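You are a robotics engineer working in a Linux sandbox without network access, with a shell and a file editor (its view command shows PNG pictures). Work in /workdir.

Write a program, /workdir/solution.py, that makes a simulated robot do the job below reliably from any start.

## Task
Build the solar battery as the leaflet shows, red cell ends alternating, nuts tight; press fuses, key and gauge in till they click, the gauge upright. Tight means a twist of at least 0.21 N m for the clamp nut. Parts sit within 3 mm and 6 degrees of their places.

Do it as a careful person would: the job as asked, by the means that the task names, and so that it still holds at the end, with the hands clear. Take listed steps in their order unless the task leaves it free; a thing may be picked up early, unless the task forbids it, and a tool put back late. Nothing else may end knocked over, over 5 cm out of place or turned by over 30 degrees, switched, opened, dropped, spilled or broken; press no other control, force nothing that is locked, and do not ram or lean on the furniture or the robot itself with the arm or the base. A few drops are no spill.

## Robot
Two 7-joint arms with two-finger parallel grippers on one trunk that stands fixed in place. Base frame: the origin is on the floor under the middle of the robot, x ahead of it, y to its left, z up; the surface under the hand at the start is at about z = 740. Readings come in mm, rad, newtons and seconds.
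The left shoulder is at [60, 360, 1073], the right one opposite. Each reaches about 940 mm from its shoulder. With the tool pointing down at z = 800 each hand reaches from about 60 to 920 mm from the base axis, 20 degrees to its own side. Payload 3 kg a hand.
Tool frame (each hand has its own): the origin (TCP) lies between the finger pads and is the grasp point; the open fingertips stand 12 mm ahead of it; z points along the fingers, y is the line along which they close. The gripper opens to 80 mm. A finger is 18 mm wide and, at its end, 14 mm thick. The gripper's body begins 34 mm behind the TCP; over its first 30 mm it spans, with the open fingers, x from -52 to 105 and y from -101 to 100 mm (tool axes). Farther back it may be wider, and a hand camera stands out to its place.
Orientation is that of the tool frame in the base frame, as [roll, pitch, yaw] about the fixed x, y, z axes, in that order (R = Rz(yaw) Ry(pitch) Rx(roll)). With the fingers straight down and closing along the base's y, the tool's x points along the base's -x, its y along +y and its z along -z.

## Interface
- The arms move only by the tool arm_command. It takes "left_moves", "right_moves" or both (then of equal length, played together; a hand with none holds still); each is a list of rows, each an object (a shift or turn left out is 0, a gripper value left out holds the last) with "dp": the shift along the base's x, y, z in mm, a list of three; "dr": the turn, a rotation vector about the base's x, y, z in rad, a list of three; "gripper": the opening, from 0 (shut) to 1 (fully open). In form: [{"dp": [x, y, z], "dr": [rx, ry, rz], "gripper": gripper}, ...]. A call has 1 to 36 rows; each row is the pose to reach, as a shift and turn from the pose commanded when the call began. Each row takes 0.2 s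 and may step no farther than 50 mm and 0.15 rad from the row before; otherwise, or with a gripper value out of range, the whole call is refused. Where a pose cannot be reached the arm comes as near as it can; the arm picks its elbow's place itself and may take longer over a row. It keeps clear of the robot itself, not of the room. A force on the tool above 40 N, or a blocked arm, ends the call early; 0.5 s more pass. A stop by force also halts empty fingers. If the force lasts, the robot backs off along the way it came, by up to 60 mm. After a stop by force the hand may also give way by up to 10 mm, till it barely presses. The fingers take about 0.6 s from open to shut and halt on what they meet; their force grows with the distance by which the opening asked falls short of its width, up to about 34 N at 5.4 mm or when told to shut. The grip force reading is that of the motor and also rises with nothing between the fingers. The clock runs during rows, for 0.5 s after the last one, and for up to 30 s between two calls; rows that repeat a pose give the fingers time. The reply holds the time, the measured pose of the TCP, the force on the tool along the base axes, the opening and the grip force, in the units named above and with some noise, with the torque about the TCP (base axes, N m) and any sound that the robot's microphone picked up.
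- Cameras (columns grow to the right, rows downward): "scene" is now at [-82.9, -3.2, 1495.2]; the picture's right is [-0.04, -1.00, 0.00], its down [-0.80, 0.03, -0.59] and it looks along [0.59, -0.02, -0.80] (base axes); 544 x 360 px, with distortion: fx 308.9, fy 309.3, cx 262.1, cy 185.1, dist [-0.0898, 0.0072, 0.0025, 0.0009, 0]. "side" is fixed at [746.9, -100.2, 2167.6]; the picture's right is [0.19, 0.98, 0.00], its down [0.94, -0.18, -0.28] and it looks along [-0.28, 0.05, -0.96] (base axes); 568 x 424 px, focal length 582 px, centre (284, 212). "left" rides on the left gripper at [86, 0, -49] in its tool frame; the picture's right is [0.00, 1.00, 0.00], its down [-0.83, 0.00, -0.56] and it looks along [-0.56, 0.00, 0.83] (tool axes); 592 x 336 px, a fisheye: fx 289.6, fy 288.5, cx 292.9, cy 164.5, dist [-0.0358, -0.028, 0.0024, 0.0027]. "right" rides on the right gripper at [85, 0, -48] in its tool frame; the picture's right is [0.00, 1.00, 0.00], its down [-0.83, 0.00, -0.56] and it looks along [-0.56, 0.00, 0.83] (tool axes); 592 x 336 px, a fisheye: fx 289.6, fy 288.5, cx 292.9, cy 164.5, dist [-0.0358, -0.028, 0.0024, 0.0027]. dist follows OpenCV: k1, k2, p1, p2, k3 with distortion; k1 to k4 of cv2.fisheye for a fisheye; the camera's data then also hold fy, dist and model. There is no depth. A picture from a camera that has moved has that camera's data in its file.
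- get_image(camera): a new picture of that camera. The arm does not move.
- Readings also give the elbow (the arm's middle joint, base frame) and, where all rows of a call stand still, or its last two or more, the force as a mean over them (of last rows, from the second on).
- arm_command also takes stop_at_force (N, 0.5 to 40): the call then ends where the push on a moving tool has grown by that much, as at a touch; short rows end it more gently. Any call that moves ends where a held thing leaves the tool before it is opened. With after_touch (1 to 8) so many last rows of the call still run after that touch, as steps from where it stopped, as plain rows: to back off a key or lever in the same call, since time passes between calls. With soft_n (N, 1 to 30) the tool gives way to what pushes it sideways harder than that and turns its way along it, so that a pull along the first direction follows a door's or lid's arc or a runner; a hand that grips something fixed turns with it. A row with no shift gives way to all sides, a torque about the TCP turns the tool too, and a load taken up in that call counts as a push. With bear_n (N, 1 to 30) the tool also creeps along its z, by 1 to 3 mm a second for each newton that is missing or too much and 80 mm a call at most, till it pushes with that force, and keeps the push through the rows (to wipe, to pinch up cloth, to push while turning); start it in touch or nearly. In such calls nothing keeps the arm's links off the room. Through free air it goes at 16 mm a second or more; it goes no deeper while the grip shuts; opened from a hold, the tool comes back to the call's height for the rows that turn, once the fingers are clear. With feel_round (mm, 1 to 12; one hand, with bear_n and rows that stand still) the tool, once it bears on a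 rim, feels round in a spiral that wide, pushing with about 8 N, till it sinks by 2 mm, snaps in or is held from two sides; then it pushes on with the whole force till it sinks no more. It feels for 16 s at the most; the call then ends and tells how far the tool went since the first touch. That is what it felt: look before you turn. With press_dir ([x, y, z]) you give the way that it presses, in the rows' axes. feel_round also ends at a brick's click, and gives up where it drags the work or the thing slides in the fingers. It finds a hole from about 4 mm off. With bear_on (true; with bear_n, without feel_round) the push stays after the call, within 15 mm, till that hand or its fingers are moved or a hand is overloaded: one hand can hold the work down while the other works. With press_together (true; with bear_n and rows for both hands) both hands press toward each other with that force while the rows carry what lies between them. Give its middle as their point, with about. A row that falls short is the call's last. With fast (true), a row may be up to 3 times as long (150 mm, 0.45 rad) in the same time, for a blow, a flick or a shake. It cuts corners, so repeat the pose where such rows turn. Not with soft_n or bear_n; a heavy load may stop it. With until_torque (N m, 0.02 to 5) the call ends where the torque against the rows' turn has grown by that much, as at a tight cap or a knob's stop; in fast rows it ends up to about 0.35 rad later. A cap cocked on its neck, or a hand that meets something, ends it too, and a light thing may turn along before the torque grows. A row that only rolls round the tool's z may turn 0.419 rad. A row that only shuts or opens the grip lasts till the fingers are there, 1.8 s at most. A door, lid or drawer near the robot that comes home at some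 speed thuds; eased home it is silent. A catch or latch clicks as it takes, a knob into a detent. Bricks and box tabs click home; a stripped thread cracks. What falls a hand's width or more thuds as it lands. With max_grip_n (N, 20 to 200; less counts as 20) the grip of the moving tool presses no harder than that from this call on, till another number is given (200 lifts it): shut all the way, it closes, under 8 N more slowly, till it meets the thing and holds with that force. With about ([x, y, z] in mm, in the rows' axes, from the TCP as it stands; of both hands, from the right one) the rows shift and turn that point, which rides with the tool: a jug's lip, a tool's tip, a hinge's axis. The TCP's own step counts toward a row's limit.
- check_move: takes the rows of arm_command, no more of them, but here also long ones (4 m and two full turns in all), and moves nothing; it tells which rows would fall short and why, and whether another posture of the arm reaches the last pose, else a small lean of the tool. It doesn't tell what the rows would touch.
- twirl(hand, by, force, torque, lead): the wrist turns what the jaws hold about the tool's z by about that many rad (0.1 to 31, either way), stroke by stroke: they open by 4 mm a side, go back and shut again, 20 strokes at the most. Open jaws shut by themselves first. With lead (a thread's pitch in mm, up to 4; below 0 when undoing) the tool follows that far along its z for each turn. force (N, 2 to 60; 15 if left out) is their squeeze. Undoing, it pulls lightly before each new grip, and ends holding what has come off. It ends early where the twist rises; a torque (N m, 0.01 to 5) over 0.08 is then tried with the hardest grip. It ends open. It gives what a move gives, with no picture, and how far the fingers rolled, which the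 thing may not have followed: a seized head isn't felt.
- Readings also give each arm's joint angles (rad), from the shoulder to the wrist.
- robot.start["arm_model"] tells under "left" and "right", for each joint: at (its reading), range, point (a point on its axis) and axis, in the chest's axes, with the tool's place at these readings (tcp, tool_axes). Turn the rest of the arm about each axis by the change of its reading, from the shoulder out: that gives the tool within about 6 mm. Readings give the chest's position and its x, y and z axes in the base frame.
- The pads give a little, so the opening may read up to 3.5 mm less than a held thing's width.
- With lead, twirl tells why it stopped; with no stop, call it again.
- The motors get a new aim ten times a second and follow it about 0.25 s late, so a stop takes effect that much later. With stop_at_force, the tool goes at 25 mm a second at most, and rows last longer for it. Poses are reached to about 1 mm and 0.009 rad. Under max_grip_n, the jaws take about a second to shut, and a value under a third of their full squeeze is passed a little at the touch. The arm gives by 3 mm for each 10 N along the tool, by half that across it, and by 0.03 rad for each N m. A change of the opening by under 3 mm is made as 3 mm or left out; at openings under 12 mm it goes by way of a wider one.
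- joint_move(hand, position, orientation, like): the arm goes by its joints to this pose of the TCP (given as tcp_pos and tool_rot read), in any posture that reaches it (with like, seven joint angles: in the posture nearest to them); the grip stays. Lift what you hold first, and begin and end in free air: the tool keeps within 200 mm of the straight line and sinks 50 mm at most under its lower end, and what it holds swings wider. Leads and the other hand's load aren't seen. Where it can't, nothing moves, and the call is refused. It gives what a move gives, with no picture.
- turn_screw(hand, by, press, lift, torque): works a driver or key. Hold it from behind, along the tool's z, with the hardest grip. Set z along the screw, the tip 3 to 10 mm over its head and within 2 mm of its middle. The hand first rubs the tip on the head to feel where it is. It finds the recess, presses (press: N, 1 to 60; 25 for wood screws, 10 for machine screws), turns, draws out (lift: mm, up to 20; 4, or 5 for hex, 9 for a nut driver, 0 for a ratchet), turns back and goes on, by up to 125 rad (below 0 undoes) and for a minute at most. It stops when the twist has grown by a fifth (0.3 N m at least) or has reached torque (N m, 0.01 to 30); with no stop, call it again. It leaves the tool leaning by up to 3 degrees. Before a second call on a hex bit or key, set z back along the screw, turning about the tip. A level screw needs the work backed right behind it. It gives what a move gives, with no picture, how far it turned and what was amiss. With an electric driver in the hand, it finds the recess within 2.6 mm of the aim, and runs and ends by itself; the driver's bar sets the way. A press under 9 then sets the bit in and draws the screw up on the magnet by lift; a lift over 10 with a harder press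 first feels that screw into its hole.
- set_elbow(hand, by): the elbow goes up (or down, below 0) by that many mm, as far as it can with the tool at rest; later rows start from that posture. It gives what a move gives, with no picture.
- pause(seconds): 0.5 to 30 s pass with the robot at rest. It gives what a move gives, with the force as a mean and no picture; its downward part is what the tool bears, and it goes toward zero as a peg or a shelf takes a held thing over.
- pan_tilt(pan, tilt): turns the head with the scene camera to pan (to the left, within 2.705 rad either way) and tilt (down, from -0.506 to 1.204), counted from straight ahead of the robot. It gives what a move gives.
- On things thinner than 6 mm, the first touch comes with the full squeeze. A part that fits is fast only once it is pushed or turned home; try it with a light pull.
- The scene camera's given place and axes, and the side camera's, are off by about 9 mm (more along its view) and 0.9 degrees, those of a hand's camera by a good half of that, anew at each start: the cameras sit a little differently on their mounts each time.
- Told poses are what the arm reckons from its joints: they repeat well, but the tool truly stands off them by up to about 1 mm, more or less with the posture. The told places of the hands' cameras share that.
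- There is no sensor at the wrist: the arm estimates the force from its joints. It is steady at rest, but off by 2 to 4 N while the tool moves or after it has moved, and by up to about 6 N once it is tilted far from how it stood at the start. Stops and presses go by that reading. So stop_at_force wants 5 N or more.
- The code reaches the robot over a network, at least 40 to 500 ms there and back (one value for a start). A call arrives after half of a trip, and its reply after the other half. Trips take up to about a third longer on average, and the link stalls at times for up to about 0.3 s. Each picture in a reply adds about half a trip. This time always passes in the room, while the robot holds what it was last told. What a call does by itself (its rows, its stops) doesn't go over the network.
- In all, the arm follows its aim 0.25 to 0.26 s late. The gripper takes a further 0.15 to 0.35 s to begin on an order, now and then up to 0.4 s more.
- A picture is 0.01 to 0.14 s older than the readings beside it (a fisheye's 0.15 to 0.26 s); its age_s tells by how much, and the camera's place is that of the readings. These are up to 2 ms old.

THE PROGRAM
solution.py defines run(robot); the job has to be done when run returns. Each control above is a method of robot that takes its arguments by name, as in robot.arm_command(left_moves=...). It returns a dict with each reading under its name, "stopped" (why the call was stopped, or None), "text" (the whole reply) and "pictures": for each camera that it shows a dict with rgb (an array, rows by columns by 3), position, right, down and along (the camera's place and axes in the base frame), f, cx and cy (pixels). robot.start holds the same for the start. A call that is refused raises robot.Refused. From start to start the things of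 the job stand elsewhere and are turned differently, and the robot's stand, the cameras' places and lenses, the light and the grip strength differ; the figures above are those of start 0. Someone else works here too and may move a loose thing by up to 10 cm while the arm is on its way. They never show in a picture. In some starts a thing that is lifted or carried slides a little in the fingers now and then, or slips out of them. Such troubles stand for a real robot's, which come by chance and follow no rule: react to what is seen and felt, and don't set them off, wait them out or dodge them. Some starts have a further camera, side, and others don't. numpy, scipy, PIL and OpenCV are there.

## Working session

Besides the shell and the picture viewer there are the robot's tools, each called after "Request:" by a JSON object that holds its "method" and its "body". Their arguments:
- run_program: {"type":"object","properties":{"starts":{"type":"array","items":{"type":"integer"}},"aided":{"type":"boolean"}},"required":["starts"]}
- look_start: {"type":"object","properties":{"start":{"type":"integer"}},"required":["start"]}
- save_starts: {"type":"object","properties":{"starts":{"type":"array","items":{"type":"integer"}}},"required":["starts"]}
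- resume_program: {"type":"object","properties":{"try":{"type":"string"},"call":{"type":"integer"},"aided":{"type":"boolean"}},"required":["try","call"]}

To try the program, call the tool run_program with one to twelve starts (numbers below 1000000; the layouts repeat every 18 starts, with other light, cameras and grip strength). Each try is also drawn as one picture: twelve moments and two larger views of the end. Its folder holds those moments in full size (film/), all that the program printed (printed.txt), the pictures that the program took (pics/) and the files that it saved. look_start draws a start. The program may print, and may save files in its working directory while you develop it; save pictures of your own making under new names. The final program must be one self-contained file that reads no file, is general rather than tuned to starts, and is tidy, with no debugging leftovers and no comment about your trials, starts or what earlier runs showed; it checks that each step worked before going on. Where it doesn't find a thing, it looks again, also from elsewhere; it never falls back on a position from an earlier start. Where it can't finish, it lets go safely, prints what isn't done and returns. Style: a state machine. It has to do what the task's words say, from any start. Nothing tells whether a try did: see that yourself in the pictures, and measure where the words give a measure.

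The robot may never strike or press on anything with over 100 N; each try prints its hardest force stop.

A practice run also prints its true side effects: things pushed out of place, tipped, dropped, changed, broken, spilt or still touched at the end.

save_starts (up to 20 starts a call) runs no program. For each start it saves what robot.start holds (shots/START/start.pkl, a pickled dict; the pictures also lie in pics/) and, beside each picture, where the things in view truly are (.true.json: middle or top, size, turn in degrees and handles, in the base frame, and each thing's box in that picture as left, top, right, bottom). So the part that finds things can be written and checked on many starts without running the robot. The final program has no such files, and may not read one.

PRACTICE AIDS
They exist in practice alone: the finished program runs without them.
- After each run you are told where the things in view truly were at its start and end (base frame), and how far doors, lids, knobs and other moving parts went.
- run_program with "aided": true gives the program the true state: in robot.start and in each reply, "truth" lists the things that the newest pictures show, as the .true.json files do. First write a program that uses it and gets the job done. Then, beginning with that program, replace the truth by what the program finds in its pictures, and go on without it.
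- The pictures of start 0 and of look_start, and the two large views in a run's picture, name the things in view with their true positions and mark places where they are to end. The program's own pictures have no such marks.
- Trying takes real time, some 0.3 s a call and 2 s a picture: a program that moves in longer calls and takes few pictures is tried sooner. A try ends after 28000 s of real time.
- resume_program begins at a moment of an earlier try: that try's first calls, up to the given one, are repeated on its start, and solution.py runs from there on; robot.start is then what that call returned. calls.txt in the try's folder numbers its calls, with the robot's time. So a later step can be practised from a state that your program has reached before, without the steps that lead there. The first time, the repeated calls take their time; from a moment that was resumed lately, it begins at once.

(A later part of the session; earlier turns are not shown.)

```bash
cd /workdir; cat src/d_vision.py
```

```text
# ---------------------------------------------------------------- pictures

def ramp(value, zero, one):
    return np.clip((value - zero) / (one - zero), 0, 1)


def band(value, a, b, c, d):
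    return ramp(value, a, b) * ramp(value, d, c)


class Lens:
    """What is learnt about one camera: how it truly sits on its mount, and how it shows the table's green."""

    def __init__(self):
        self.mount = np.zeros(6)
        self.greens = []

    def balance(self, rgb):
        hue, saturation, value = cv2.split(cv2.cvtColor(rgb, cv2.COLOR_RGB2HSV))
        table = (hue > 38) & (hue < 80) & (saturation > 35) & (value > 30) & (value < 215)
        if table.mean() > 0.08 or not self.greens:
            self.greens.append(np.median(rgb[table], 0) if table.any() else np.array([92.0, 110.0, 84.0]))
        cast = np.median([g / g[1] for g in self.greens], 0)
        return np.array([0.835, 1.0, 0.765]) / cast * 110 / np.median([g[1] for g in self.greens])


class View:
    """A picture and the camera that took it. hands are the (pose, opening) of the hands that may hide things."""

    def __init__(self, picture, lens, hands=()):
        self.lens = lens
        self.image = (picture["rgb"] * lens.balance(picture["rgb"])).astype(np.float32)
        u, _, vt = np.linalg.svd(np.array([picture["right"], picture["down"], picture["along"]], float).T)
        self.told = pose(picture["position"], u @ vt)
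        self.focal = np.array([picture["f"], picture.get("fy", picture["f"])], float)
        self.centre = np.array([picture["cx"], picture["cy"]], float)
        self.dist = np.array(picture.get("dist", np.zeros(5)), float)
        self.fisheye = picture.get("model") == "fisheye"
        self.hulls = []
        for T, opening in hands:
            own = length(apply(T, CAMERA_PLACE) - self.eye) < 30
            if own or length(T[:3, 3] - self.eye) < 400 or not self.fisheye:
                self.hulls += [(T @ pose(shift), hull) for hull, shift in hand_pieces(opening)[:5 if own else None]]

    @property
    def T(self):
        return self.told @ pose(self.lens.mount[:3], rot(self.lens.mount[3:]))

    @property
    def eye(self):
        return apply(self.told, self.lens.mount[:3])

    def project(self, points):
        """Pixels of the points; those outside the lens's field fall far outside the picture."""
        q = apply(inv(self.T), points)
        k, radius = self.dist, length(q[..., :2])
        off_axis = np.arctan2(radius, q[..., 2])
        if self.fisheye:
            t2 = off_axis ** 2
            bent = off_axis * (1 + t2 * (k[0] + t2 * (k[1] + t2 * (k[2] + t2 * k[3]))))
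            m = q[..., :2] * (bent / np.maximum(radius, 1e-9))[..., None]
        else:
            x, y = (q[..., i] / np.maximum(q[..., 2], 1) for i in (0, 1))
            r2 = x * x + y * y
            g = 1 + r2 * (k[0] + r2 * (k[1] + r2 * k[4]))
            m = np.stack([x * g + 2 * k[2] * x * y + k[3] * (r2 + 2 * x * x),
                          y * g + k[2] * (r2 + 2 * y * y) + 2 * k[3] * x * y], -1)
        return np.where((off_axis < 0.98)[..., None], m * self.focal + self.centre, -1000.0)

    def slopes(self, points):
        """The points' pixels, and how these change per mm along each base axis."""
        pixels = self.project(points + np.vstack([np.zeros(3), 0.01 * np.eye(3)])[:, None])
        return pixels[0], np.moveaxis(pixels[1:] - pixels[0], 0, -1) / 0.01

    def inside(self, pixels, border=3):
        rows, columns = self.image.shape[:2]
        return np.all((pixels > border) & (pixels < [columns - 1 - border, rows - 1 - border]), -1)

    def sees(self, points, things=(), margin=1.5):
        """Which points are in the picture and hidden neither by a hand nor by one of the things."""
        seen, eye = self.inside(self.project(points)), self.eye
        if not seen.any():
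            return seen
        middle = points[seen].mean(0)
        extent, way = length(points[seen] - middle).max() + margin, middle - eye

        def in_the_way(centre, radius):
            t = min(max((centre - eye) @ way / (way @ way), 0), 1)
            return math.dist(centre, eye + t * way) < radius + extent * min(1, 1.3 * t + 0.2)

        for T, hull in self.hulls:
            if in_the_way(apply(T, hull.middle), hull.radius):
                seen[seen] = ~hull.hides(apply(inv(T), points[seen]), apply(inv(T), eye), margin)
        for thing in things:
            if in_the_way(thing.middle, thing.shape.radius):
                seen[seen] = ~thing.hides(points[seen], eye)
        return seen

    def covered(self, things):
        """The pixels that the things or the hands take up."""
        mask = np.zeros(self.image.shape[:2], np.uint8)
        clouds = [apply(thing.T, wire) for thing in things for wire in thing.shape.wires]
        clouds += [apply(T, hull.wire) for T, hull in self.hulls if hull is not PALM]
        for cloud in clouds:
            pixels = self.project(cloud)
            pixels = np.rint(pixels[pixels[:, 0] > -1000]).astype(np.int32)
            if len(pixels) > 2:
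                cv2.fillConvexPoly(mask, cv2.convexHull(pixels), 1)
        return cv2.dilate(mask, np.ones((5, 5), np.uint8)) > 0

    @cached_property
    def colours(self):
        """For each pixel, how well it fits each of COLOURS, from 0 to 255."""
        rgb = cv2.GaussianBlur(self.image, (0, 0), 0.7)
        hue = (cv2.cvtColor(rgb, cv2.COLOR_RGB2HSV)[..., 0] + 60) % 360 - 60
        value = rgb.max(-1)
        depth = (value - rgb.min(-1)) / (value + 10)
        green = (rgb[..., 1] - (rgb[..., 0] + rgb[..., 2]) / 2) / (value + 50)
        plain = ramp(depth * (value + 10) / (value + 25), 0.27, 0.19) * ramp(green, 0.085, 0.055)
        fits = {"table": band(hue, 68, 82, 165, 185) * ramp(green, 0.045, 0.08),
                "red": band(hue, -35, -22, 9, 15) * ramp(depth, 0.22, 0.36),
                "orange": band(hue, 9, 15, 36, 44) * ramp(depth, 0.4, 0.54),
                "yellow": band(hue, 32, 39, 54, 60) * ramp(depth, 0.38, 0.52),
                "lime": band(hue, 47, 54, 72, 82) * ramp(depth, 0.3, 0.42),
                "blue": band(hue, 180, 195, 240, 255) * ramp(depth, 0.26, 0.4),
                "wood": band(hue, 8, 15, 38, 48) * band(depth, 0.18, 0.28, 0.58, 0.7),
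                "black": plain * ramp(value, 95, 70),
                "grey": plain * band(value, 25, 45, 150, 185),
                "white": plain * ramp(value, 95, 135),
                "brass": band(hue, 12, 22, 65, 80) * ramp(depth, 0.15, 0.3),
                "metal": plain * ramp(value, 45, 75)}
        return (255 * np.stack([fits[colour] for colour in COLOURS])).astype(np.uint8)

    @cached_property
    def ridges(self):
        """For each pixel, the edges near it: a complex number whose angle is twice that of their normal."""
        rgb = cv2.GaussianBlur(self.image, (0, 0), 0.7)
        rise = cv2.Sobel(rgb, -1, 1, 0, scale=0.125) + 1j * cv2.Sobel(rgb, -1, 0, 1, scale=0.125)
        doubled = np.sum(rise ** 2, -1) / (25 + 0.25 * rgb.mean(-1)) ** 2
        doubled *= ramp(np.sqrt(np.abs(doubled)), 0.05, 0.3) / (np.abs(doubled) + 1e-9)
        return ndimage.gaussian_filter(doubled, 1.0).astype(np.complex64)

    def index(self, pixels):
        rows, columns = self.image.shape[:2]
        return tuple(np.clip(pixels[..., k] + 0.5, 0, size - 1).astype(int) for k, size in ((1, rows), (0, columns)))

    def likeness(self, pixels, paints):
        """How well the pixels fit the colours of these numbers, from 0 to 1."""
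        return self.colours[(paints, *self.index(pixels))] / 255.0

    def sample(self, pixels):
        flat = pixels.reshape(len(pixels), -1, 2).astype(np.float32)
        colours = cv2.remap(self.image, flat, None, cv2.INTER_CUBIC, borderMode=cv2.BORDER_REPLICATE)
        return colours.reshape(*pixels.shape[:-1], 3)


# ---------------------------------------------------------------- poses from edges

@dataclass
class Edges:
    """A model's edge points in one view: how far off the picture's edges lie, in pixels across each edge."""
    points: np.ndarray
    slope: np.ndarray
    offset: np.ndarray
    trust: np.ndarray


def edge_points(view, shape, T, others):
    """The shape's edge points that the view should show, with their pixels, slopes and directions in the picture."""
    local, tangents = shape.contours(apply(inv(T), view.eye))
    points = apply(T, local)
    seen = view.sees(points + 0.5 * unit(view.eye - points), others)
    points, tangents = points[seen], tangents[seen] @ T[:3, :3].T
    pixels, slopes = view.slopes(points)
    along, scale = np.einsum("nij,nj->ni", slopes, tangents), np.abs(slopes).max((1, 2), initial=0)
    keep = (length(along) > 0.25 * scale) & (scale < 20)
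    return points[keep], pixels[keep], slopes[keep], unit(along[keep])


def ridge_match(shape, T, views, others, shifts, most=300):
    """For each shift of the pose, how well the shape's edges lie near like edges of the pictures."""
    total, count = np.zeros(len(shifts)), 1
    for view in views:
        points, pixels, slopes, along = edge_points(view, shape, T, others)
        k = thinned(np.arange(len(points)), most)
        near = view.ridges[view.index(pixels[k] + moved(slopes[k], shifts))]
        total, count = total - (near @ (along[k] @ [1, -1j]) ** 2).real, count + len(k)
    return total / count


def moved(slopes, shifts):
    """How far each of the shifts takes each point in the picture."""
    return (shifts @ slopes.reshape(-1, 3).T).reshape(len(shifts), -1, 2)


def thinned(items, most):
    if len(items) <= most:
        return items
    return items[np.unique((np.arange(most) * 0.61803 % 1 * len(items)).astype(int))]


def snapped(shape, T, views, others, shifts, turns):
    """The best by its edges among the pose's shifts and turns about the vertical."""
    poses = [turned(T, Z * turn, apply(T, shape.middle)) for turn in turns]
    scores = np.array([ridge_match(shape, P, views, others, shifts) for P in poses])
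    turn, shift = np.unravel_index(scores.argmax(), scores.shape)
    return shifted(poses[turn], shifts[shift])


def find_edges(view, shape, T, others, reach):
    """Looks up to reach pixels to both sides of each edge point that the view should show."""
    points, pixels, slopes, along = edge_points(view, shape, T, others)
    if len(points) < 3:
        return Edges(np.zeros((0, 3)), np.zeros((0, 3)), np.zeros(0), np.zeros(0))
    across = along[:, ::-1] * [1, -1]
    steps = np.arange(-round(2 * reach) - 3, round(2 * reach) + 4) / 2
    grid = (pixels[:, None, None] + steps[:, None, None] * across[:, None, None]
            + np.array([-1.0, 0.0, 1.0])[:, None] * along[:, None, None])
    profile = ndimage.gaussian_filter1d(view.sample(grid).mean(2), 0.8, axis=1, mode="nearest")
    change = length(profile[:, 2:] - profile[:, :-2])
    before, here, after, steps = change[:, :-2], change[:, 1:-1], change[:, 2:], steps[2:-2]
    contrast = here / (25 + 0.25 * profile[:, 2:-2].mean(-1))
    merit = np.sqrt(contrast) * np.exp(-0.5 * (steps / (0.8 * reach)) ** 2) * ((here >= before) & (here > after))
    pick = np.arange(len(points)), merit.argmax(1)
    bend = np.minimum(before[pick] - 2 * here[pick] + after[pick], -1e-6)
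    offset = steps[pick[1]] + 0.5 * np.clip(0.5 * (before[pick] - after[pick]) / bend, -0.5, 0.5)
    trust = ramp(contrast[pick], 0.06, 0.35) * (merit[pick] > 0)
    return Edges(points, np.einsum("ni,nij->nj", across, slopes), offset, trust)


def weights(edges, reach):
    return edges.trust / (1 + (edges.offset / (0.3 * reach)) ** 2) ** 2


@dataclass
class Leeway:
    """How far a pose may be from what was expected: shifts along and turns about some axes."""
    shift: tuple
    turn: tuple
    axes: np.ndarray = field(default_factory=lambda: np.eye(3))

    def stiffness(self):
        frame = np.kron(np.eye(2), self.axes)
        return frame @ np.diag(1 / np.square([*self.shift, *self.turn])) @ frame.T


STANDING = Leeway((30, 30, 0.15), (0.001, 0.001, 0.5))
LOOSE = Leeway((10, 10, 4), (0.2, 0.2, 0.3))
MOUNT_SPREAD = np.array([8, 8, 15, 0.02, 0.02, 0.02])
UNCALIBRATED = Leeway((30, 30, 10), (0.01, 0.01, 0.5))


def pose_rows(edges, middle):
    return np.hstack([edges.slope, np.cross(edges.points - middle, edges.slope)])


def pose_error(shape, T, expected):
    return np.r_[apply(T, shape.middle) - apply(expected, shape.middle), rotvec(T @ inv(expected))]


def nudged(shape, T, step):
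    return shifted(turned(T, step[3:], apply(T, shape.middle)), step[:3])


def fit(shape, expected, views, leeway, others=(), reaches=(5, 4, 3, 2, 2, 1.5, 1.5)):
    """The pose near the expected one at which the shape's edges lie best on those in the views."""
    T, stiffness = expected, leeway.stiffness()
    for reach in reaches:
        normal, pull = stiffness.copy(), -stiffness @ pose_error(shape, T, expected)
        for view in views:
            edges = find_edges(view, shape, T, others, reach)
            rows = pose_rows(edges, apply(T, shape.middle))
            weighted = rows.T * weights(edges, reach)
            normal += weighted @ rows
            pull += weighted @ edges.offset
        T = nudged(shape, T, np.linalg.solve(normal, pull))
    return T


def edge_match(shape, T, views, others=()):
    """The share of the shape's edge points in sight that lie on an edge of the picture, and their number."""
    found = [find_edges(view, shape, T, others, 2) for view in views]
    hits = np.concatenate([e.trust * np.exp(-0.5 * (e.offset / 0.7) ** 2) for e in found])
    return hits.sum() / max(len(hits), 1), len(hits)


def calibrate(lens, views, things, reaches):
    """Fits a camera's mount together with the standing things that its views show."""
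    starts, n = [thing.T for thing in things], len(things)
    mount_stiffness = np.diag(1 / MOUNT_SPREAD ** 2)
    for reach in reaches:
        normal, pull = np.zeros((6 * n + 6, 6 * n + 6)), np.zeros(6 * n + 6)
        normal[:6, :6], pull[:6] = mount_stiffness, -mount_stiffness @ lens.mount
        for k, (thing, start) in enumerate(zip(things, starts)):
            own = np.arange(6 * k + 6, 6 * k + 12)
            stiffness = Leeway((30, 30, 0.5), (0.001, 0.001, 0.5)).stiffness()
            normal[np.ix_(own, own)] += stiffness
            pull[own] -= stiffness @ pose_error(thing.shape, thing.T, start)
            for view in views:
                edges = find_edges(view, thing.shape, thing.T, [t for t in things if t is not thing], reach)
                of_mount = -pose_rows(edges, view.eye) @ np.kron(np.eye(2), view.told[:3, :3])
                rows, used = np.hstack([of_mount, pose_rows(edges, thing.middle)]), np.r_[0:6, own]
                weighted = rows.T * weights(edges, reach)
                normal[np.ix_(used, used)] += weighted @ rows
                pull[used] += weighted @ edges.offset
        step = np.linalg.solve(normal, pull)
        lens.mount = lens.mount + step[:6]
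        for k, thing in enumerate(things):
            thing.T = nudged(thing.shape, thing.T, step[6 * k + 6:6 * k + 12])


# ---------------------------------------------------------------- poses from colour

def colour_match(shape, T, views, others=(), shifts=np.zeros((1, 3)), most=260):
    """For each shift of the pose: the pixels that have the shape's colours, and the pixels that it covers."""
    good, covered = np.zeros(len(shifts)), 0.0
    for view in views:
        eye = apply(inv(T), view.eye)
        facing = np.sum(unit(eye - shape.skin) * shape.normal, 1)
        k = thinned(np.flatnonzero(facing > 0.1), most)
        stride = np.sum(facing > 0.1) / max(len(k), 1)
        k = k[~shape.hides(shape.skin[k] + 0.3 * shape.normal[k], eye)]
        points = apply(T, shape.skin[k] + 0.3 * shape.normal[k])
        seen = view.sees(points, others)
        if seen.any():
            k, points = k[seen], points[seen]
            pixels, slopes = view.slopes(points)
            area = stride * shape.area[k] * facing[k] * (view.focal[0] / length(points - view.eye)) ** 2
            good += view.likeness(pixels + moved(slopes, shifts), shape.paint[k]) @ area
            covered += area.sum()
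    return good, covered


def resting(shape, axes, at, level):
    """The pose in which the shape, turned so, lies on a level with its middle over a point."""
    T = pose(axes=axes)
    return shifted(T, [*(at[:2] - apply(T, shape.middle)[:2]), level - apply(T, shape.hull)[:, 2].min()])


def placements(shape, rest, at, level, views, others, radius, turns):
    """The shape in one of its rests at each turn about the vertical, shifted to where its colours fit best."""
    stride = max(radius / 5, 1.5)
    shifts = lattice(*[np.arange(-radius, radius + 0.1, stride)] * 2, [0])
    found = []
    for turn in turns:
        T = resting(shape, rot(Z * turn) @ rest, at, level)
        good, covered = colour_match(shape, T, views, others, shifts)
        found.append((2 * good.max() - covered, shifted(T, shifts[good.argmax()])))
    return found


def find_case(view):
    """The case's rough pose, from its grey deck and dark pockets amid the table; None if the view doesn't show it."""
    grid = lattice(np.arange(200, 950, 5.0), np.arange(-500, 550, 5.0), [TABLE_Z + 36])
    pixels = view.project(grid)
    maps = {c: (view.likeness(pixels, COLOURS.index(c)) * view.inside(pixels)).reshape(150, -1)
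            for c in ("table", "grey", "black")}
    maps["pocket"], maps["around"] = maps["black"] * (1 - maps["grey"] / 2), 1 - np.maximum(maps["grey"], maps["black"])
    around = lattice(*[np.arange(-200, 201, 5.0)] * 2, [0])
    guesses = []
    for turn in np.arange(-0.8, 0.81, 0.08):
        x, y, _ = (around @ rot(Z * turn)).T
        body = (np.abs(x + 38) < 75) & (np.abs(y) < 125)
        pockets = (np.abs(x) < 27) & (np.abs(y) < 80)
        zones = {"grey": body & ~pockets, "pocket": pockets, "around": ~body & (np.abs(x + 45) < 110) & (np.abs(y) < 150)}
        score = np.prod([cv2.filter2D(maps[c], -1, zone.reshape(81, 81) / zone.sum()) for c, zone in zones.items()], 0)
        guesses.append((score.max(), pose([*grid[score.argmax(), :2], TABLE_Z], rot(Z * turn))))
    T = max(guesses, key=lambda guess: guess[0])[1]
    shifts = lattice(*[np.arange(-24, 25, 3.0)] * 2, np.arange(-18, 19, 6.0))
    T = snapped(CASE, T, [view], (), shifts, np.arange(-0.2, 0.21, 0.025))
    T = fit(CASE, T, [view], UNCALIBRATED, reaches=(3, 3, 2, 2, 2))
    match, count = edge_match(CASE, T, [view])
    return T if match > 0.45 and count > 300 else None


def calibrate_on_case(lens, views):
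    """Finds how a hand camera sits on its mount, from views of the case from several sides. Returns the case."""
    lens.mount = np.zeros(6)
    corners = lattice((-113, 37), (-125, 125), (DECK,))
    sightings = [(view, T) for view in views if (T := find_case(view)) is not None]
    if len(sightings) < 3:
        return None
    pixels = [view.project(apply(T, corners)) for view, T in sightings]

    def standing(p):
        return pose([p[6], p[7], TABLE_Z], rot(Z * p[8]))

    def misfit(p):
        lens.mount = p[:6]
        off = [view.project(apply(standing(p), corners)) - seen for (view, _), seen in zip(sightings, pixels)]
        return np.r_[np.clip(off, -200, 200).ravel(), p[:6] / MOUNT_SPREAD]

    first = sightings[0][1]
    best = least_squares(misfit, np.r_[np.zeros(6), first[:2, 3], heading(first)], loss="soft_l1", x_scale="jac").x
    lens.mount, case = best[:6], Thing(CASE, standing(best))
    calibrate(lens, views, [case], (3, 3, 2, 2, 1.5, 1.5, 1.5))
    return case if edge_match(CASE, case.T, views)[0] > 0.6 else None
```

```bash
cd /workdir; cat src/e_arm.py src/f_room.py src/g_finder.py
```

```text
# ---------------------------------------------------------------- an arm

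ROW_SHIFT, ROW_TURN, MOST_ROWS = 45.0, 0.135, 36


class Trouble(Exception):
    """A step did not go as planned; the state machine looks again and tries anew."""


def yaw_and_tilt(T):
    """A tool's orientation as a turn about the vertical from DOWN, followed by a tilt."""
    tilt = swing(-Z, T[:3, 2])
    return heading(rot(-tilt) @ T[:3, :3] @ DOWN), tilt


def between(A, B, winding=0, shift=ROW_SHIFT, turn=ROW_TURN):
    """Evenly spaced tool poses after A up to B; winding adds full turns about the vertical."""
    (yaw_a, tilt_a), (yaw_b, tilt_b) = yaw_and_tilt(A), yaw_and_tilt(B)
    yaw, way = wrap(yaw_b - yaw_a) + 2 * PI * winding, B[:3, 3] - A[:3, 3]
    lean = max(length(tilt_a), length(tilt_b))
    swept = math.hypot(yaw, length(tilt_b - tilt_a)) * (1 + 0.25 * lean)
    n = max(1, math.ceil(length(way) / shift), math.ceil(swept / turn))
    return [pose(A[:3, 3] + way * t, rot(tilt_a + (tilt_b - tilt_a) * t) @ rot(Z * (yaw_a + yaw * t)) @ DOWN)
            for t in np.arange(1, n + 1) / n]


class Arm:
    def __init__(self, robot, name):
        self.robot, self.name, self.side = robot, name, 1 if name == "left" else -1
        model = robot.start["arm_model"][name]
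        chest = pose(robot.start["chest position"], np.array(robot.start["chest axes"]).T)
        self.zero, self.limits = np.array(model["at"]), np.array(model["range"])
        self.pivots, self.axes = apply(chest, model["point"]), unit(model["axis"]) @ chest[:3, :3].T
        self.home = chest @ pose(model["tcp"], np.array(model["tool_axes"]).T)
        self.lens = Lens()
        self.held, self.in_hand, self.parked = None, None, False
        self.read(robot.start)
        self.aim, self.ready = self.T, (self.joints, self.T)

    def read(self, reply):
        own = {key[len(self.name) + 1:]: value for key, value in reply.items() if key.startswith(self.name + "_")}
        self.T = pose(own["tcp_pos"], Rotation.from_euler("xyz", own["tool_rot"]).as_matrix())
        self.joints, self.opening = np.array(own["joint angles"]), own["grip_width"]
        self.force, self.torque = np.array(own["contact_force"]), np.array(own["torque"])
        self.text = reply["text"]
        if self.held:
            self.held.T = self.T @ self.in_hand

    def forward(self, joints):
        """The tool's pose at these joint angles, and how it moves (shifts in units of 300 mm) with each joint."""
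        R, at, pivots, axes = np.eye(3), np.zeros(3), [], []
        for pivot, axis, turn in zip(self.pivots, self.axes, joints - self.zero):
            pivots.append(R @ pivot + at)
            axes.append(R @ axis)
            R = R @ rot(axis * turn)
            at = pivots[-1] - R @ pivot
        T = pose(at, R) @ self.home
        return T, np.hstack([np.cross(axes, T[:3, 3] - pivots) / 300, axes]).T

    def follow(self, joints, poses):
        """The joint angles after moving through the poses, or None if one is out of comfortable reach."""
        spare = np.array([0.15, 0.15, 0.15, 0.08, 0.15, 0.1, 0.25])
        low, high = np.minimum(self.limits[:, 0] + spare, joints), np.maximum(self.limits[:, 1] - spare, joints)
        low[3] = min(0.6, joints[3])
        for goal in poses:
            for _ in range(8):
                T, jacobian = self.forward(joints)
                error = np.r_[(goal[:3, 3] - T[:3, 3]) / 300, cv2.Rodrigues(goal[:3, :3] @ T[:3, :3].T)[0][:, 0]]
                if length(error) < 0.01:
                    break
                step = jacobian.T @ np.linalg.solve(jacobian @ jacobian.T + 0.002 * np.eye(6), error)
                joints = np.clip(joints + step, low, high)
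            else:
                return None
        return joints

    def course(self, joints, A, B):
        """The winding by which the tool gets from A to B, and the joint angles there; None if there is no way."""
        turn = wrap(yaw_and_tilt(B)[0] - yaw_and_tilt(A)[0])
        for winding in (0, -int(np.sign(turn))):
            wrist = joints[6] + self.side * (turn + 2 * PI * winding)
            if self.limits[6, 0] - 1.5 < wrist < self.limits[6, 1] + 1.5:
                there = self.follow(joints, between(A, B, winding, 150, 0.5))
                if there is not None:
                    return winding, there
        return None

    def play(self, poses, opening=None, **options):
        """Moves through the poses. Returns why the robot stopped early, or None."""
        while poses:
            turns = np.cumsum([length(rotvec(b @ inv(a))) for a, b in zip([self.aim] + poses, poses)])
            n = min(MOST_ROWS, int(np.searchsorted(turns, 3.0)))
            rows = [{"dp": (T[:3, 3] - self.aim[:3, 3]).tolist(), "dr": rotvec(T @ inv(self.aim)).tolist()}
                    for T in poses[:n]]
            if opening is not None:
                rows[0]["gripper"] = float(np.clip(opening / FULL_OPENING, 0, 1))
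            reply = self.robot.arm_command(**{self.name + "_moves": rows}, **options)
            self.read(reply)
            self.aim, poses = poses[n - 1], poses[n:]
            stopped = reply["stopped"] or ("out of reach" if "out of reach" in self.text else None)
            if stopped or "bear_n" in options or "soft_n" in options:
                self.aim = self.T
            if stopped:
                return stopped
        return None

    def travel(self, poses, opening=None):
        """Moves through free air and comes to rest."""
        stopped = self.play(poses + poses[-1:], opening)
        if length(self.T[:3, 3] - self.aim[:3, 3]) > 3:
            self.aim, stopped = self.T, stopped or "fell short"
        if stopped:
            raise Trouble(f"the {self.name} arm was stopped: {stopped}")

    def line(self, goal, opening=None, shift=ROW_SHIFT):
        self.travel(between(self.aim, goal, shift=shift), opening)


    def fingers(self, opening):
        """Opens or shuts the fingers and waits for them."""
        self.play([self.aim] * 3, opening)

    def settle(self, goal):
        """Moves to a goal nearby and makes up for the arm's sag."""
        self.line(shifted(goal, self.sag()))
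        if length(goal[:3, 3] - self.T[:3, 3]) > 0.25:
            self.line(shifted(goal, self.sag()))

    def sag(self):
        return np.clip(self.aim[:3, 3] - self.T[:3, 3], -1.5, 1.5)

    def sink(self, depth, force, step):
        """Goes straight down till it touches something. Tells whether it did."""
        return bool(self.play(between(self.aim, shifted(self.aim, -Z * depth), shift=step), stop_at_force=force))


# ---------------------------------------------------------------- what stands on the table

FAR = 25.0
FINGER_MARGIN, BODY_MARGIN = 1.0, 5.0


def within(points, low, high, margin=FAR):
    return points[np.all((points > low - margin) & (points < high + margin), 1)]


def hand_gaps(T, opening, thing):
    """How far a hand's fingers and its body stay from a thing, up to FAR."""
    into_tool = inv(T) @ thing.T
    points, into_thing, shape = apply(into_tool, thing.shape.hull), inv(into_tool), thing.shape
    middle, gaps = apply(into_tool, shape.middle), []
    for hull, shift in hand_pieces(opening):
        gap = FAR
        if hull.distance(middle - shift) < shape.radius + FAR:
            gap = hull.distance(within(points - shift, hull.low, hull.high)).min(initial=gap)
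            gap = shape.distance(within(apply(into_thing, hull.wire + shift), shape.low, shape.high)).min(initial=gap)
        gaps.append(gap)
    return min(gaps[:4]), min(gaps[4:])


def hands_gaps(A, opening_a, B, opening_b):
    """How far the fingers of two hands stay from each other, and how far all their other pieces, up to FAR."""
    gaps = np.full((2, 10, 10), FAR)
    for gap, (P, p, Q, q) in zip(gaps, ((A, opening_a, B, opening_b), (B, opening_b, A, opening_a))):
        for i, (hull, shift) in enumerate(hand_pieces(p)):
            points = apply(inv(Q) @ P, hull.wire + shift)
            for j, (other, offset) in enumerate(hand_pieces(q)):
                gap[i, j] = other.distance(within(points - offset, other.low, other.high)).min(initial=FAR)
    return gaps[:, :4, :4].min(), min(gaps[:, 4:].min(), gaps[:, :, 4:].min())


def things_gap(a, b):
    if length(a.middle - b.middle) > a.shape.radius + b.shape.radius + FAR:
        return FAR
    return min(q.shape.distance(within(apply(inv(q.T) @ p.T, p.shape.hull), q.shape.low, q.shape.high)).min(initial=FAR)
               for p, q in ((a, b), (b, a)))


def spare(gaps):
    """The room that is left beyond the margins; below 0 a pose is too tight."""
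    return min(gaps[0] - FINGER_MARGIN, gaps[1] - BODY_MARGIN)


def lowest(T, opening):
    """The heights of the lowest points of a hand's fingers and body."""
    heights = [apply(T, hull.corners + shift)[:, 2].min() for hull, shift in hand_pieces(opening)]
    return min(heights[:4]), min(heights[4:])


def clearance(T, opening, things):
    """The spare room of a hand amid the things and over the table."""
    least = spare(np.array(lowest(T, opening)) - TABLE_Z)
    for thing in things:
        if least < -8:
            break
        least = min(least, spare(hand_gaps(T, opening, thing)))
    return min(least, FAR - BODY_MARGIN)


def top_of(thing):
    return apply(thing.T, thing.shape.hull)[:, 2].max()


def foot_of(thing):
    return apply(thing.T, thing.shape.hull)[:, 2].min()


def level_at(point, things):
    """The height of whatever is under a point."""
    level = TABLE_Z
    for thing in things:
        start, way = apply(inv(thing.T), [*point[:2], 2000]), -thing.T[2, :3]
        for solid in thing.shape.solids:
            enter, leave = solid.span(start, way)
            if leave > enter:
                level = max(level, 2000 - enter)
    return level


# ---------------------------------------------------------------- finding things

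CHART_STEP = 5.0
CHART_X, CHART_Y = np.arange(150, 1000, CHART_STEP), np.arange(-750, 850, CHART_STEP)


class Chart:
    """What a set of views shows on the table beside the known things."""

    def __init__(self, views, things):
        self.views, self.things = views, list(things)
        self.open = [~view.covered(things) for view in views]
        points = lattice(CHART_X, CHART_Y, [TABLE_Z])
        green = self.votes(points, [COLOURS.index("table")]).reshape(len(CHART_X), -1) > 0.6
        green = points[ndimage.binary_opening(green, iterations=2).ravel(), :2]
        outline = ConvexHull(green, qhull_options="QJ").equations if len(green) > 3 else np.array([[0, 0, 1.0]])
        self.on_table = (points[:, :2] @ outline[:, :2].T + outline[:, 2]).max(1) < -3
        for leaflet in (thing for thing in things if thing.shape is LEAFLET):
            local = apply(inv(leaflet.T), points)
            self.on_table &= (local[:, 2] > 0) | (np.abs(local[:, 1]) > LEAFLET.high[1] + 8)

    def add(self, things):
        self.things += things
        self.open = [was & ~view.covered(things) for was, view in zip(self.open, self.views)]

    def votes(self, points, paints):
        """How far the views agree that the points have one of these colours, the nearer views counting more."""
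        total, weight = np.zeros(len(points)), np.full(len(points), 0.2)
        for view, unexplained in zip(self.views, self.open):
            distance = length(points - view.eye)
            near = np.flatnonzero(distance < 520)
            pixels = view.project(points[near])
            index = view.index(pixels)
            share = view.inside(pixels) * unexplained[index] * np.minimum(300 / distance[near], 1.5) ** 2
            total[near] += share * np.max([view.colours[paint][index] for paint in paints], 0) / 255
            weight[near] += share
        return total / weight

    def spots(self, shape, rest, count):
        """The places at which the views show most of the shape's colours."""
        lying = apply(resting(shape, rest, np.zeros(3), TABLE_Z), shape.hull)
        extent = np.ptp(lying, axis=0)
        points = lattice(CHART_X, CHART_Y, [TABLE_Z + max(0.6 * extent[2], extent[2] - 40)])
        painted = np.bincount(shape.paint, shape.area, len(COLOURS)) * [colour != "metal" for colour in COLOURS]
        chart = self.votes(points, np.flatnonzero(painted > 0.05 * shape.area.sum())).reshape(len(CHART_X), -1)
        inner, outer = (ndimage.gaussian_filter(chart, size / CHART_STEP).ravel()
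                        for size in (0.25 * extent[:2].min(), 0.8 * extent[:2].max()))
        chart = (inner - outer) * self.on_table
        found, least = [], max(0.15, 0.35 * chart.max())
        while len(found) < count and chart.max() > least:
            found.append(points[chart.argmax()])
            chart[length(points - found[-1]) < 6 + 0.6 * extent[:2].max()] = 0
        return found

    def candidates(self, shape, rest, count):
        found = []
        for at in self.spots(shape, rest, count):
            near = best_views(self.views, at, self.things, 4)
            racked = shape is INSULATOR and rest[2, 2] > 0.99 and level_at(at, self.things) > TABLE_Z
            if near:
                radius = float(np.clip(0.7 * shape.radius, 12, 70))
                found.append(examine(shape, rest, at, TABLE_Z + RACK_FLOOR * racked, near, self.things, radius))
        return found

    def find(self, wanted, least=0.5):
        """Finds as many as it can of the wanted shapes, each in its usual rest, and adds them to the known things."""
        pool = [thing for shape in dict.fromkeys(wanted)
                for thing in self.candidates(shape, shape.rests[0], wanted.count(shape) + (2 if shape.radius > 50 else 4))]
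        wanted, found = list(wanted), []
        for thing in sorted(pool, key=lambda thing: -thing.quality):
            if thing.quality > least and thing.shape in wanted and not any(overlap(thing, t) for t in self.things + found):
                wanted.remove(thing.shape)
                found.append(thing)
        self.add(found)
        self.pool = pool
        return found


def best_views(views, point, things, count):
    """The nearest views that show a point, from different sides."""
    showing = [view for view in views if view.sees(point[None], things)[0] and view.inside(view.project(point), 12)]
    chosen = []
    while showing and len(chosen) < count:
        chosen.append(min(showing, key=lambda view: length(view.eye - point) * (1 + sum(
            0.5 * ramp(angle(view.eye - point, other.eye - point), 0.5, 0) for other in chosen))))
        showing.remove(chosen[-1])
    return chosen


def judged(shape, T, views, things):
    """The thing at this pose, with how well the views bear it out, from 0 to 1."""
    good, covered = colour_match(shape, T, views, things)
    match, count = edge_match(shape, T, views, things)
    return Thing(shape, T, quality=math.sqrt(good[0] / (covered + 20) * match * count / (count + 6)))


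def turns_of(shape, rest, step):
    """The turns about the vertical that give the shape, in this rest, a different look."""
    upright = abs(rest[2, 2]) > 0.99
    if upright and not shape.folds:
        return [0.0]
    return np.arange(0, 2 * PI / (shape.folds if upright else 1) - 1e-6, step)


def examine(shape, rest, at, level, views, things, radius):
    """The shape at the pose near a place that suits the views best, when it lies in this rest."""
    step = float(np.clip(9 / shape.radius, 0.08, PI / 10))
    rough = sorted(placements(shape, rest, at, level, views, things, radius, turns_of(shape, rest, step)),
                   key=lambda placement: -placement[0])
    rival = next((T for _, T in rough if length(rotvec(T @ inv(rough[0][1]))) > 1), None)
    found = []
    for T in [rough[0][1]] + [rival] * (rival is not None):
        reach = np.arange(-3, 3.1) * max(1.0, radius / 15)
        turns = np.arange(-3, 4) * step / 2 if len(rough) > 1 else [0.0]
        T = snapped(shape, T, views, things, lattice(reach, reach, [0]), turns)
        found.append(judged(shape, fit(shape, T, views, STANDING, things, (3, 2, 2, 1.5)), views, things))
    return max(found, key=lambda thing: thing.quality)


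def overlap(a, b):
    deep = things_gap(a, b) < -3 or length(a.middle - b.middle) < 0.5 * np.min([t.shape.high - t.shape.low for t in (a, b)]) + 6
    return deep and {a.shape, b.shape} != {INSULATOR, RACK}


def find_leaflet(views, case):
    """The leaflet, which leans back behind the case."""
    T = resting(LEAFLET, LEAFLET.rests[0], apply(case.T, [245, 0, 0]), TABLE_Z)
    views = sorted(views, key=lambda view: -view.sees(apply(T, LEAFLET.skin[::9])).sum())[:8]
    for step in (20, 8):
        shifts = lattice([0], np.arange(-6, 7) * step, [0])
        T = shifted(T, shifts[colour_match(LEAFLET, T, views, [case], shifts)[0].argmax()])
        T = snapped(LEAFLET, T, views, [case], lattice(*[np.arange(-7, 8) * 3] * 2, [0]), np.arange(-4, 5) * step / 500)
    return judged(LEAFLET, fit(LEAFLET, T, views, STANDING, [case]), views, [case])
```

```bash
cd /workdir; cat src/h_motion.py src/i_plan.py; echo ------; cat devrun.py ex2.py build.py mock.py t6.py t4.py
```

```text
# ---------------------------------------------------------------- moving and looking

CRUISE_Z = TABLE_Z + 180


def camera_pose(target, distance, yaw, lean):
    """The tool pose whose camera looks at the target, leaning that far from straight down."""
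    axes = rot(Z * yaw) @ rot(Y * (CAMERA_PITCH - lean)) @ DOWN
    return pose(target - axes @ (distance * CAMERA_AXIS + CAMERA_PLACE), axes)


class Mover:
    """Both arms amid the known things."""

    def __init__(self, robot):
        self.robot = robot
        self.arms = [Arm(robot, "right"), Arm(robot, "left")]
        self.things = []

    def other(self, arm):
        return self.arms[arm is self.arms[0]]

    def around(self, *excepted):
        """The things that stand somewhere, but for these."""
        held = [arm.held for arm in self.arms]
        return [thing for thing in self.things if thing not in excepted and thing not in held]

    def room_for(self, arm, T, opening):
        """The spare room of the hand, with what it holds, at a pose."""
        things, other = self.around(), self.other(arm)
        least = clearance(T, opening, things)
        if arm.held:
            carried = Thing(arm.held.shape, T @ arm.in_hand)
            least = min([least] + [things_gap(carried, thing) for thing in things])
        if length(T[:3, 3] - other.T[:3, 3]) < 550:
            least = min(least, spare(hands_gaps(T, opening, other.T, other.opening)))
        return least

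    def cruising(self, arm, T, extra):
        """The pose raised, if need be, till the hand and what it holds pass over all but the leaflet."""
        low = min(lowest(T, arm.opening))
        if arm.held:
            low = min(low, foot_of(Thing(arm.held.shape, T @ arm.in_hand)))
        return shifted(T, Z * max(0.0, CRUISE_Z + extra - low))

    def route(self, arm, goal, opening):
        """The poses up, across and down to the goal; None if no way is clear and in reach."""
        room_there = self.room_for(arm, goal, opening)
        needed = min(10, self.room_for(arm, arm.aim, arm.opening) - 2, room_there - 2)
        for extra, back in ((0, 0), (50, 0), (50, 120), (120, 0), (120, 200)) if room_there >= 0 else ():
            over_here, over_there = self.cruising(arm, arm.aim, extra), self.cruising(arm, goal, extra)
            stops = [over_here, over_there, goal]
            if back:
                stops[1:1] = [shifted(over_here, -X * back), shifted(over_there, -X * back)]
            poses, joints, at = [], arm.joints, arm.aim
            for stop in stops:
                course = arm.course(joints, at, stop)
                if course is None:
                    break
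                if not np.allclose(stop, at):
                    poses += between(at, stop, course[0])
                    if stop is not goal and length(stop[:3, 3] - at[:3, 3]) > 60:
                        poses.append(stop)
                joints, at = course[1], stop
            else:
                if all(self.room_for(arm, T, opening if T[2, 3] > arm.aim[2, 3] else arm.opening) >= needed for T in poses):
                    return poses or [goal]
        return None

    def go(self, arm, goals, opening=None):
        """Goes to the first of the goals to which there is a way. Tells whether there was one."""
        self.make_way(arm)
        for goal in goals:
            poses = self.route(arm, goal, arm.opening if opening is None else opening)
            if poses:
                arm.travel(poses, opening)
                arm.parked = False
                return True
        return False

    def make_way(self, arm):
        other = self.other(arm)
        if not other.parked and not other.held:
            self.park(other)

    def park(self, arm):
        aside = arm.side * max(330, arm.side * self.case.T[1, 3] + 480)
        for x, z, yaw in itertools.product((420, 520), (1080, 1000), (0, -0.8 * arm.side)):
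            poses = self.route(arm, pose([x, aside, z], rot(Z * yaw) @ DOWN), arm.opening)
            if poses:
                arm.travel(poses)
                arm.parked = True
                return
        raise Trouble(f"the {arm.name} arm finds no way aside")

    def look(self, arm):
        picture = self.robot.get_image(camera=arm.name)["pictures"][arm.name]
        return View(picture, arm.lens, [(a.T, a.opening) for a in self.arms])

    def look_at(self, arm, target, distance, yaws, leans):
        """A view of the target from the first pose that can be had, or None."""
        goals = [camera_pose(target, distance, yaw, lean) for yaw in yaws for lean in leans]
        return self.look(arm) if self.go(arm, goals) else None


# ---------------------------------------------------------------- the leaflet's steps, and how to hold each part

@dataclass(eq=False)
class Step:
    """A part's place in the case's frame. entry is the height over that place at which it meets its rim or post."""
    shape: Shape
    place: np.ndarray
    entry: float
    ending: str = "rest"
    part: Thing = None
    troubles: int = 0

    def twins(self):
        """The turns about the upright that leave the step done."""
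        count = 1 if self.shape is GAUGE else self.shape.folds or 12
        return [pose(axes=rot(Z * 2 * PI * k / count)) for k in range(count)]


def leaflet_steps():
    washer = FLOOR + WASHER_TOP
    return [
        *[Step(FUSES[colour], pose([SOCKET_X, y, DECK - 12]), 12, "click") for colour, y in FUSE_Y.items()],
        Step(KEY, pose([SOCKET_X, KEY_Y, DECK - 16]), 16, "click"),
        Step(GAUGE, pose([SOCKET_X, GAUGE_Y, DECK - 14]), 14, "click"),
        *[Step(INSULATOR, pose([0, y, FLOOR]), 40 - FLOOR) for y in SLOT_Y],
        *[Step(CELL, pose([0, y, FLOOR], rot(Z * PI * k)), 40 - FLOOR) for k, y in enumerate(POCKET_Y)],
        *[Step(LINK, pose([POST_X * (-1) ** k, y, washer]), 10) for k, y in enumerate(SLOT_Y)],
        Step(TERMINALS["red"], pose([-POST_X, POCKET_Y[0], washer]), 10),
        Step(TERMINALS["black"], pose([-POST_X, POCKET_Y[3], washer]), 10),
        Step(PRESSURE_PLATE, pose([0, 0, SHOULDER]), ROD_TOP - SHOULDER),
        *[Step(NUT, pose([0, y, SHOULDER + 12]), ROD_TOP - SHOULDER - 12, "screw") for y in ROD_Y]]


@dataclass
class Plan:
    """Who lifts the part and who sets it down. If they differ, it changes hands at the meeting pose."""
    part: Thing
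    lifter: Arm
    lift_grip: Grip
    setter: Arm
    set_grip: Grip
    twin: np.ndarray
    meeting: np.ndarray = None


LEAST_PLAY, HANDOVER_COST, HANDOVER_Z, HOVER = 2.5, 12.0, 1075.0, 110.0


class Planner:
    """Chooses the grips for taking one of some parts to a target, amid the other things."""

    def __init__(self, arms, things):
        self.arms, self.things, self.known = arms, things, {}

    def crowding(self, T, width, part):
        """The cost of letting the hand down to a pose beside all things but the part; infinite if it doesn't fit."""
        key = (*np.round(T[:3].ravel(), 2) + 0.0, width, part)
            opening, self.known[key] = width + 2 * LEAST_PLAY, math.inf
            if T[2, 2] < -0.8 and spare(np.array(lowest(T, opening)) - TABLE_Z) >= 0:
                cost = 0.0
                for thing in self.things:
                    if thing is not part and length(thing.middle - T[:3, 3]) < thing.shape.radius + 330:
                        room = min(spare(hand_gaps(shifted(T, Z * up), opening, thing)) for up in (0, 20, 50, 90))
                        cost += max(0.0, 8 - room) ** 2 / 8 if room >= 0 else math.inf
                        if cost == math.inf:
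                            break
                self.known[key] = cost

    def lifts(self, part):
        options = [(grip.cost + self.crowding(part.T @ grip.T, grip.width, part), grip) for grip in part.shape.grips]
        return [(cost + stretch(arm, part.T @ grip.T), arm, grip)
                for cost, grip in options if cost < math.inf for arm in self.arms]

    def sets(self, part, target, twins):
        options = [(grip.cost + self.crowding(target @ twin @ grip.T, grip.width, part), grip, twin)
                   for grip in part.shape.grips for twin in twins]
        return [(cost + stretch(arm, target @ twin @ grip.T), arm, grip, twin)
                for cost, grip, twin in options if cost < math.inf for arm in self.arms]

    def plan(self, parts, target, twins, bias=lambda arm, grip: 0.0):
        """The cheapest plan that is in reach, or None."""
        options, sets = [], self.sets(parts[0], target, twins)
        for part in parts:
            for (lift_cost, lifter, first), (set_cost, setter, second, twin) in itertools.product(self.lifts(part), sets):
                if lifter is not setter or first is second:
                    cost = lift_cost + set_cost + HANDOVER_COST * (lifter is not setter) + bias(lifter, first)
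                    options.append((cost, Plan(part, lifter, first, setter, second, twin)))
        for _, plan in sorted(options, key=lambda option: option[0]):
            lift, put = plan.part.T @ plan.lift_grip.T, target @ plan.twin @ plan.set_grip.T
            if plan.lifter is plan.setter:
                if self.reaches(plan.lifter, lift) and self.reaches(plan.setter, put):
                    return plan
            elif self.reaches(plan.lifter, lift) and self.reaches(plan.setter, put) and self.meet(plan):
                return plan
        return None

    def reaches(self, arm, T):
        """Whether the arm gets down to a pose from over it."""
        key = (arm, *np.round(T[:3].ravel(), 2) + 0.0)
            course = arm.course(*arm.ready, shifted(T, Z * HOVER))
            self.known[key] = course is not None and arm.follow(course[1], [shifted(T, Z * HOVER / 2), T]) is not None

    def meet(self, plan):
        """Finds a pose at which the part can go from the lifter's grip to the setter's. Tells whether there is one."""
        first, second = plan.lift_grip, plan.set_grip
        key = (plan.lifter, first, second)
            self.known[key] = None
            ways = itertools.chain(
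                ((first.T, first.width, shifted(second.T, Z * up), second.width + 8) for up in (0, 15, 35)),
                ((first.T @ pose(-Z * back), first.width + 8, second.T, second.width) for back in (0, 15, 35)))
            if abs(first.T[2, 2]) < 0.6 and all(spare(hands_gaps(*way)) >= 0 for way in ways):
                for x, bearing in itertools.product((430, 500, 370), (1.2, 0.8, 1.57, 0.4)):
                    turn = -plan.lifter.side * bearing - math.atan2(first.T[1, 2], first.T[0, 2])
                    T = shifted(pose([x, 0, HANDOVER_Z], rot(Z * turn)), -Z * first.T[2, 3])
                    if plan.lifter.course(*plan.lifter.ready, T @ first.T) and self.reaches(plan.setter, T @ second.T):
                        self.known[key] = T
                        break
        plan.meeting = self.known[key]
        return plan.meeting is not None


def stretch(arm, T):
    """The cost of a tool pose for an arm: far out or close in, and with the wrist wound far round."""
    out = T[:2, 3] - 200 * T[:2, 2] - arm.pivots[0, :2]
    wound = abs(wrap(yaw_and_tilt(T)[0] - math.atan2(out[1], out[0]) + 0.75 * arm.side))
    return ((length(out) - 520) / 170) ** 2 + max(0.0, wound - 1.6) ** 2
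------

# ================= development only =================
import pickle as _pk, time as _tm, traceback as _tb
class Recorder:
    def __init__(s,robot):
        s._r=robot; s.start=robot.start; s.Refused=robot.Refused; s.log=[('start',{},robot.start)]; s.n=0
    def __getattr__(s,name):
        if name.startswith('_'): raise AttributeError(name)
        f=getattr(s._r,name)
        def call(**kw):
            s.n+=1
            r=f(**kw); s.log.append((name,kw,r))
            t=' | '.join(l for l in r.get('text','').split('\n') if l and not l.startswith(('time_s','left_','right_','chest','head pan','left joints','right joints','taken')))
            if t and VERBOSE: print(f'   [{s.n}] {name}:',t[:420])
            return r
        return call
    def dump(s): _pk.dump(s.log,open('rec.pkl','wb'))
VERBOSE=True
def run(robot):
    robot=Recorder(robot)
    try:
        m=Mover(robot)
        T=find_case(View(robot.start['pictures']['scene'],Lens())); T=pose([*T[:2,3],TABLE_Z],rot(Z*heading(T)))
        m.case=Thing(CASE,T)
        m.things=[m.case,Thing(Shape('x',[box(300,600,(0,4),'white')],step=10),T@pose([225,0,130],rot(-Y*PI/3)))]
        for a in m.arms:
            s=a.side
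            for x,y in [(-200,400),(-40,400),(130,400),(130,140),(-40,140),(-200,140)]:
                t=_tm.process_time()
                v=m.look_at(a,apply(T,[x,s*y,0]),300,(0,-0.5*s,0.5*s),(0.15,0.35,0.55,0.75))
                if v is None: print('no view',a.name,x,y)
            for d,yaw,lean in [(290,0.9,0.55),(290,0,0.7),(270,-1.2,0.35),(250,-2.5,0.2)]:
                v=m.look_at(a,apply(T,[-40,0,35]),d,(s*yaw,s*yaw*0.8,s*yaw*0.6),(lean,lean+0.2,lean-0.2))
                if v is None: print('no view',a.name,d,yaw)
                if d==290 and yaw==0 or d==270: robot.get_image(camera=a.name)
        m.park(a)
        print('cpu',_tm.process_time())
        robot.get_image(camera='scene')
    finally:
        robot.dump()
import glob,sys
src=''.join(open(f).read() for f in sorted(glob.glob('/workdir/src/*.py')))
for f in sys.argv[1:]: src+=open(f).read()
open('/workdir/solution.py','w').write(src)
compile(src,'solution.py','exec')
"""kinematic stand-in for the robot (smoke tests only)"""
import pickle,numpy as np,copy
class Mock:
    class Refused(Exception): pass
    def __init__(s,k,G):
        s.G=G; s.start=pickle.load(open(f'/workdir/shots/{k}/start.pkl','rb')); s.state={k:v for k,v in s.start.items() if k!='pictures'}
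        s.arms={n:G['Arm'](s,n) for n in('left','right')}; s.rows=0; s.calls=0
    def reply(s): return dict(s.state,stopped=None,text='')
    def arm_command(s,**kw):
        G=s.G; s.calls+=1
        for n,a in s.arms.items():
            rows=kw.get(n+'_moves')
            if not rows: continue
            assert 1<=len(rows)<=36
            P=[G['pose'](a.T[:3,3]+r.get('dp',0),G['rot'](r.get('dr',[0,0,0]))@a.T[:3,:3]) for r in rows]
            for p,q in zip([a.T]+P,P):
                assert G['length'](p[:3,3]-q[:3,3])<=50.01 and G['length'](G['rotvec'](p@G['inv'](q)))<=0.1501,'row too long'
            j=a.follow(a.joints,P); s.rows+=len(rows)
            if j is None: print('MOCK: out of reach',n,P[-1][:3,3])
            else: a.joints=j
            a.T=P[-1]
            s.state[n+'_tcp_pos']=a.T[:3,3].tolist(); s.state[n+'_tool_rot']=G['Rotation'].from_matrix(a.T[:3,:3]).as_euler('xyz').tolist(); s.state[n+'_joint angles']=a.joints.tolist()
            for r in rows:
                if 'gripper' in r: s.state[n+'_grip_width']=80*r['gripper']
        return s.reply()
    def get_image(s,camera): return {'pictures':{camera:s.start['pictures'][camera]},'text':''}
if __name__=='__main__':
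    import sys,runpy,os
    G=runpy.run_path('/workdir/solution.py'); os.chdir('/workdir/tmp')
    for k in map(int,sys.argv[1:]):
        m=Mock(k,G); G['run'](m); print('start',k,'calls',m.calls,'rows',m.rows)
from dev import *
from mock import Mock
def split(th):
    r=[t for t in th if t.shape is FULL_RACK][0]
    return [t for t in th if t is not r]+[Thing(RACK,r.T)]+[Thing(INSULATOR,r.T@pose([0,y,RACK_FLOOR])) for y in RACK_Y]
def gd(g): return f"w{g.width} p{g.T[:3,3].round(0)} z{g.T[:3,2].round(2)} x{g.T[:3,0].round(1)}"
verbose=len(sys.argv)==2
for k in map(int,sys.argv[1:]):
    th=split(saved(k)); m=Mock(k,globals()); arms=[Arm(m,'right'),Arm(m,'left')]; case=th[0]; out=''
    for st in leaflet_steps():
        parts=[t for t in th if t.shape is st.shape and not t.fitted]; t0=time.time()
        if not parts: out+=' [%s missing]'%st.shape.name; continue
        P=Planner(arms,th); p=P.plan(parts,case.T@st.place,st.twins())
        if p is None: out+=f' [NO PLAN {st.shape.name} lifts {len(P.lifts(parts[0]))} sets {len(P.sets(parts[0],case.T@st.place,st.twins()))} at {parts[0].middle}]'; part=parts[0]; part.T=case.T@st.place
        else:
            part=p.part; out+=' '+p.lifter.name[0]+('>' if p.meeting is not None else '')
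            c=(P.crowding(part.T@p.lift_grip.T,p.lift_grip.width,part),P.crowding(case.T@st.place@p.twin@p.set_grip.T,p.set_grip.width,part))
            if verbose: print(st.shape.name,p.lifter.name,gd(p.lift_grip),'' if p.meeting is None else '> '+gd(p.set_grip),'yaw %.1f'%yaw_and_tilt(case.T@st.place@p.twin@p.set_grip.T)[0],np.round(c,1),round(time.time()-t0,1))
            part.T=case.T@st.place@p.twin
        part.fitted=True
    print(k,out)
from dev import *
NAMES={'battery cell':CELL,'insulating plate':INSULATOR,'copper link':LINK,'red terminal':TERMINALS['red'],'black terminal':TERMINALS['black'],'pressure plate':PRESSURE_PLATE,'clamp nut':NUT,'red fuse':FUSES['red']}
for k in map(int,sys.argv[1:]):
    s,V,views,case=survey(k); t0=time.time()
    vs=[v for c,v,n in V if c in('left','right')]
    L=find_leaflet(vs,case); things=[case,L]
    print('start',k,'leaflet',apply(inv(case.T),L.middle),round(heading(L.T),2),round(L.quality,2),round(time.time()-t0,1))
    chart=Chart(views,things); rej=[]
    for group in ([PRESSURE_PLATE,FULL_RACK,BLOCK]+[CELL]*4,[LINK]*3+[GAUGE,KEY,NUT,NUT]+list(FUSES.values()),list(TERMINALS.values())):
        f=chart.find(group); things+=f
        for t in f: group.remove(t.shape)
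        if group: print('   MISSING',[g.name for g in group])
        rej+=sorted([t for t in chart.pool if t not in f and not any(u.shape is t.shape and overlap(u,t) for u in f)],key=lambda t:-t.quality)[:3]
    tr=truth(k); line=''
    for t in things[2:]:
        e=[length(np.array(x['centre'][:2])-t.middle[:2]) for x in tr if NAMES.get(x['name']) is t.shape]
        line+=f"{t.shape.name[:3]}{t.shape.name[-2:]} {t.quality:.2f}"+(f"({min(e):.1f})" if e else '')+' '
        if t.shape in(CELL,PRESSURE_PLATE): line+=(lambda a:'' if abs(a-90)<3 else '[%d!] '%a)(round(np.degrees(wrap(heading(t.T)-np.radians([x for x in tr if NAMES.get(x['name']) is t.shape][np.argmin(e)]['yaw'])))))
    print('   ',' '.join(w for w in line.replace(' 0.','.').split() if '!' in w or '.5' in w[:7] or ('(' in w and float(w[w.index('(')+1:-1])>2.5)),'| rej',[(t.shape.name,round(t.quality,2)) for t in rej if t.quality>0.5],round(time.time()-t0,1))
    pickle.dump([(t.shape.name,t.T,t.quality) for t in things],open(f'tmp/things{k}.pkl','wb'))
```

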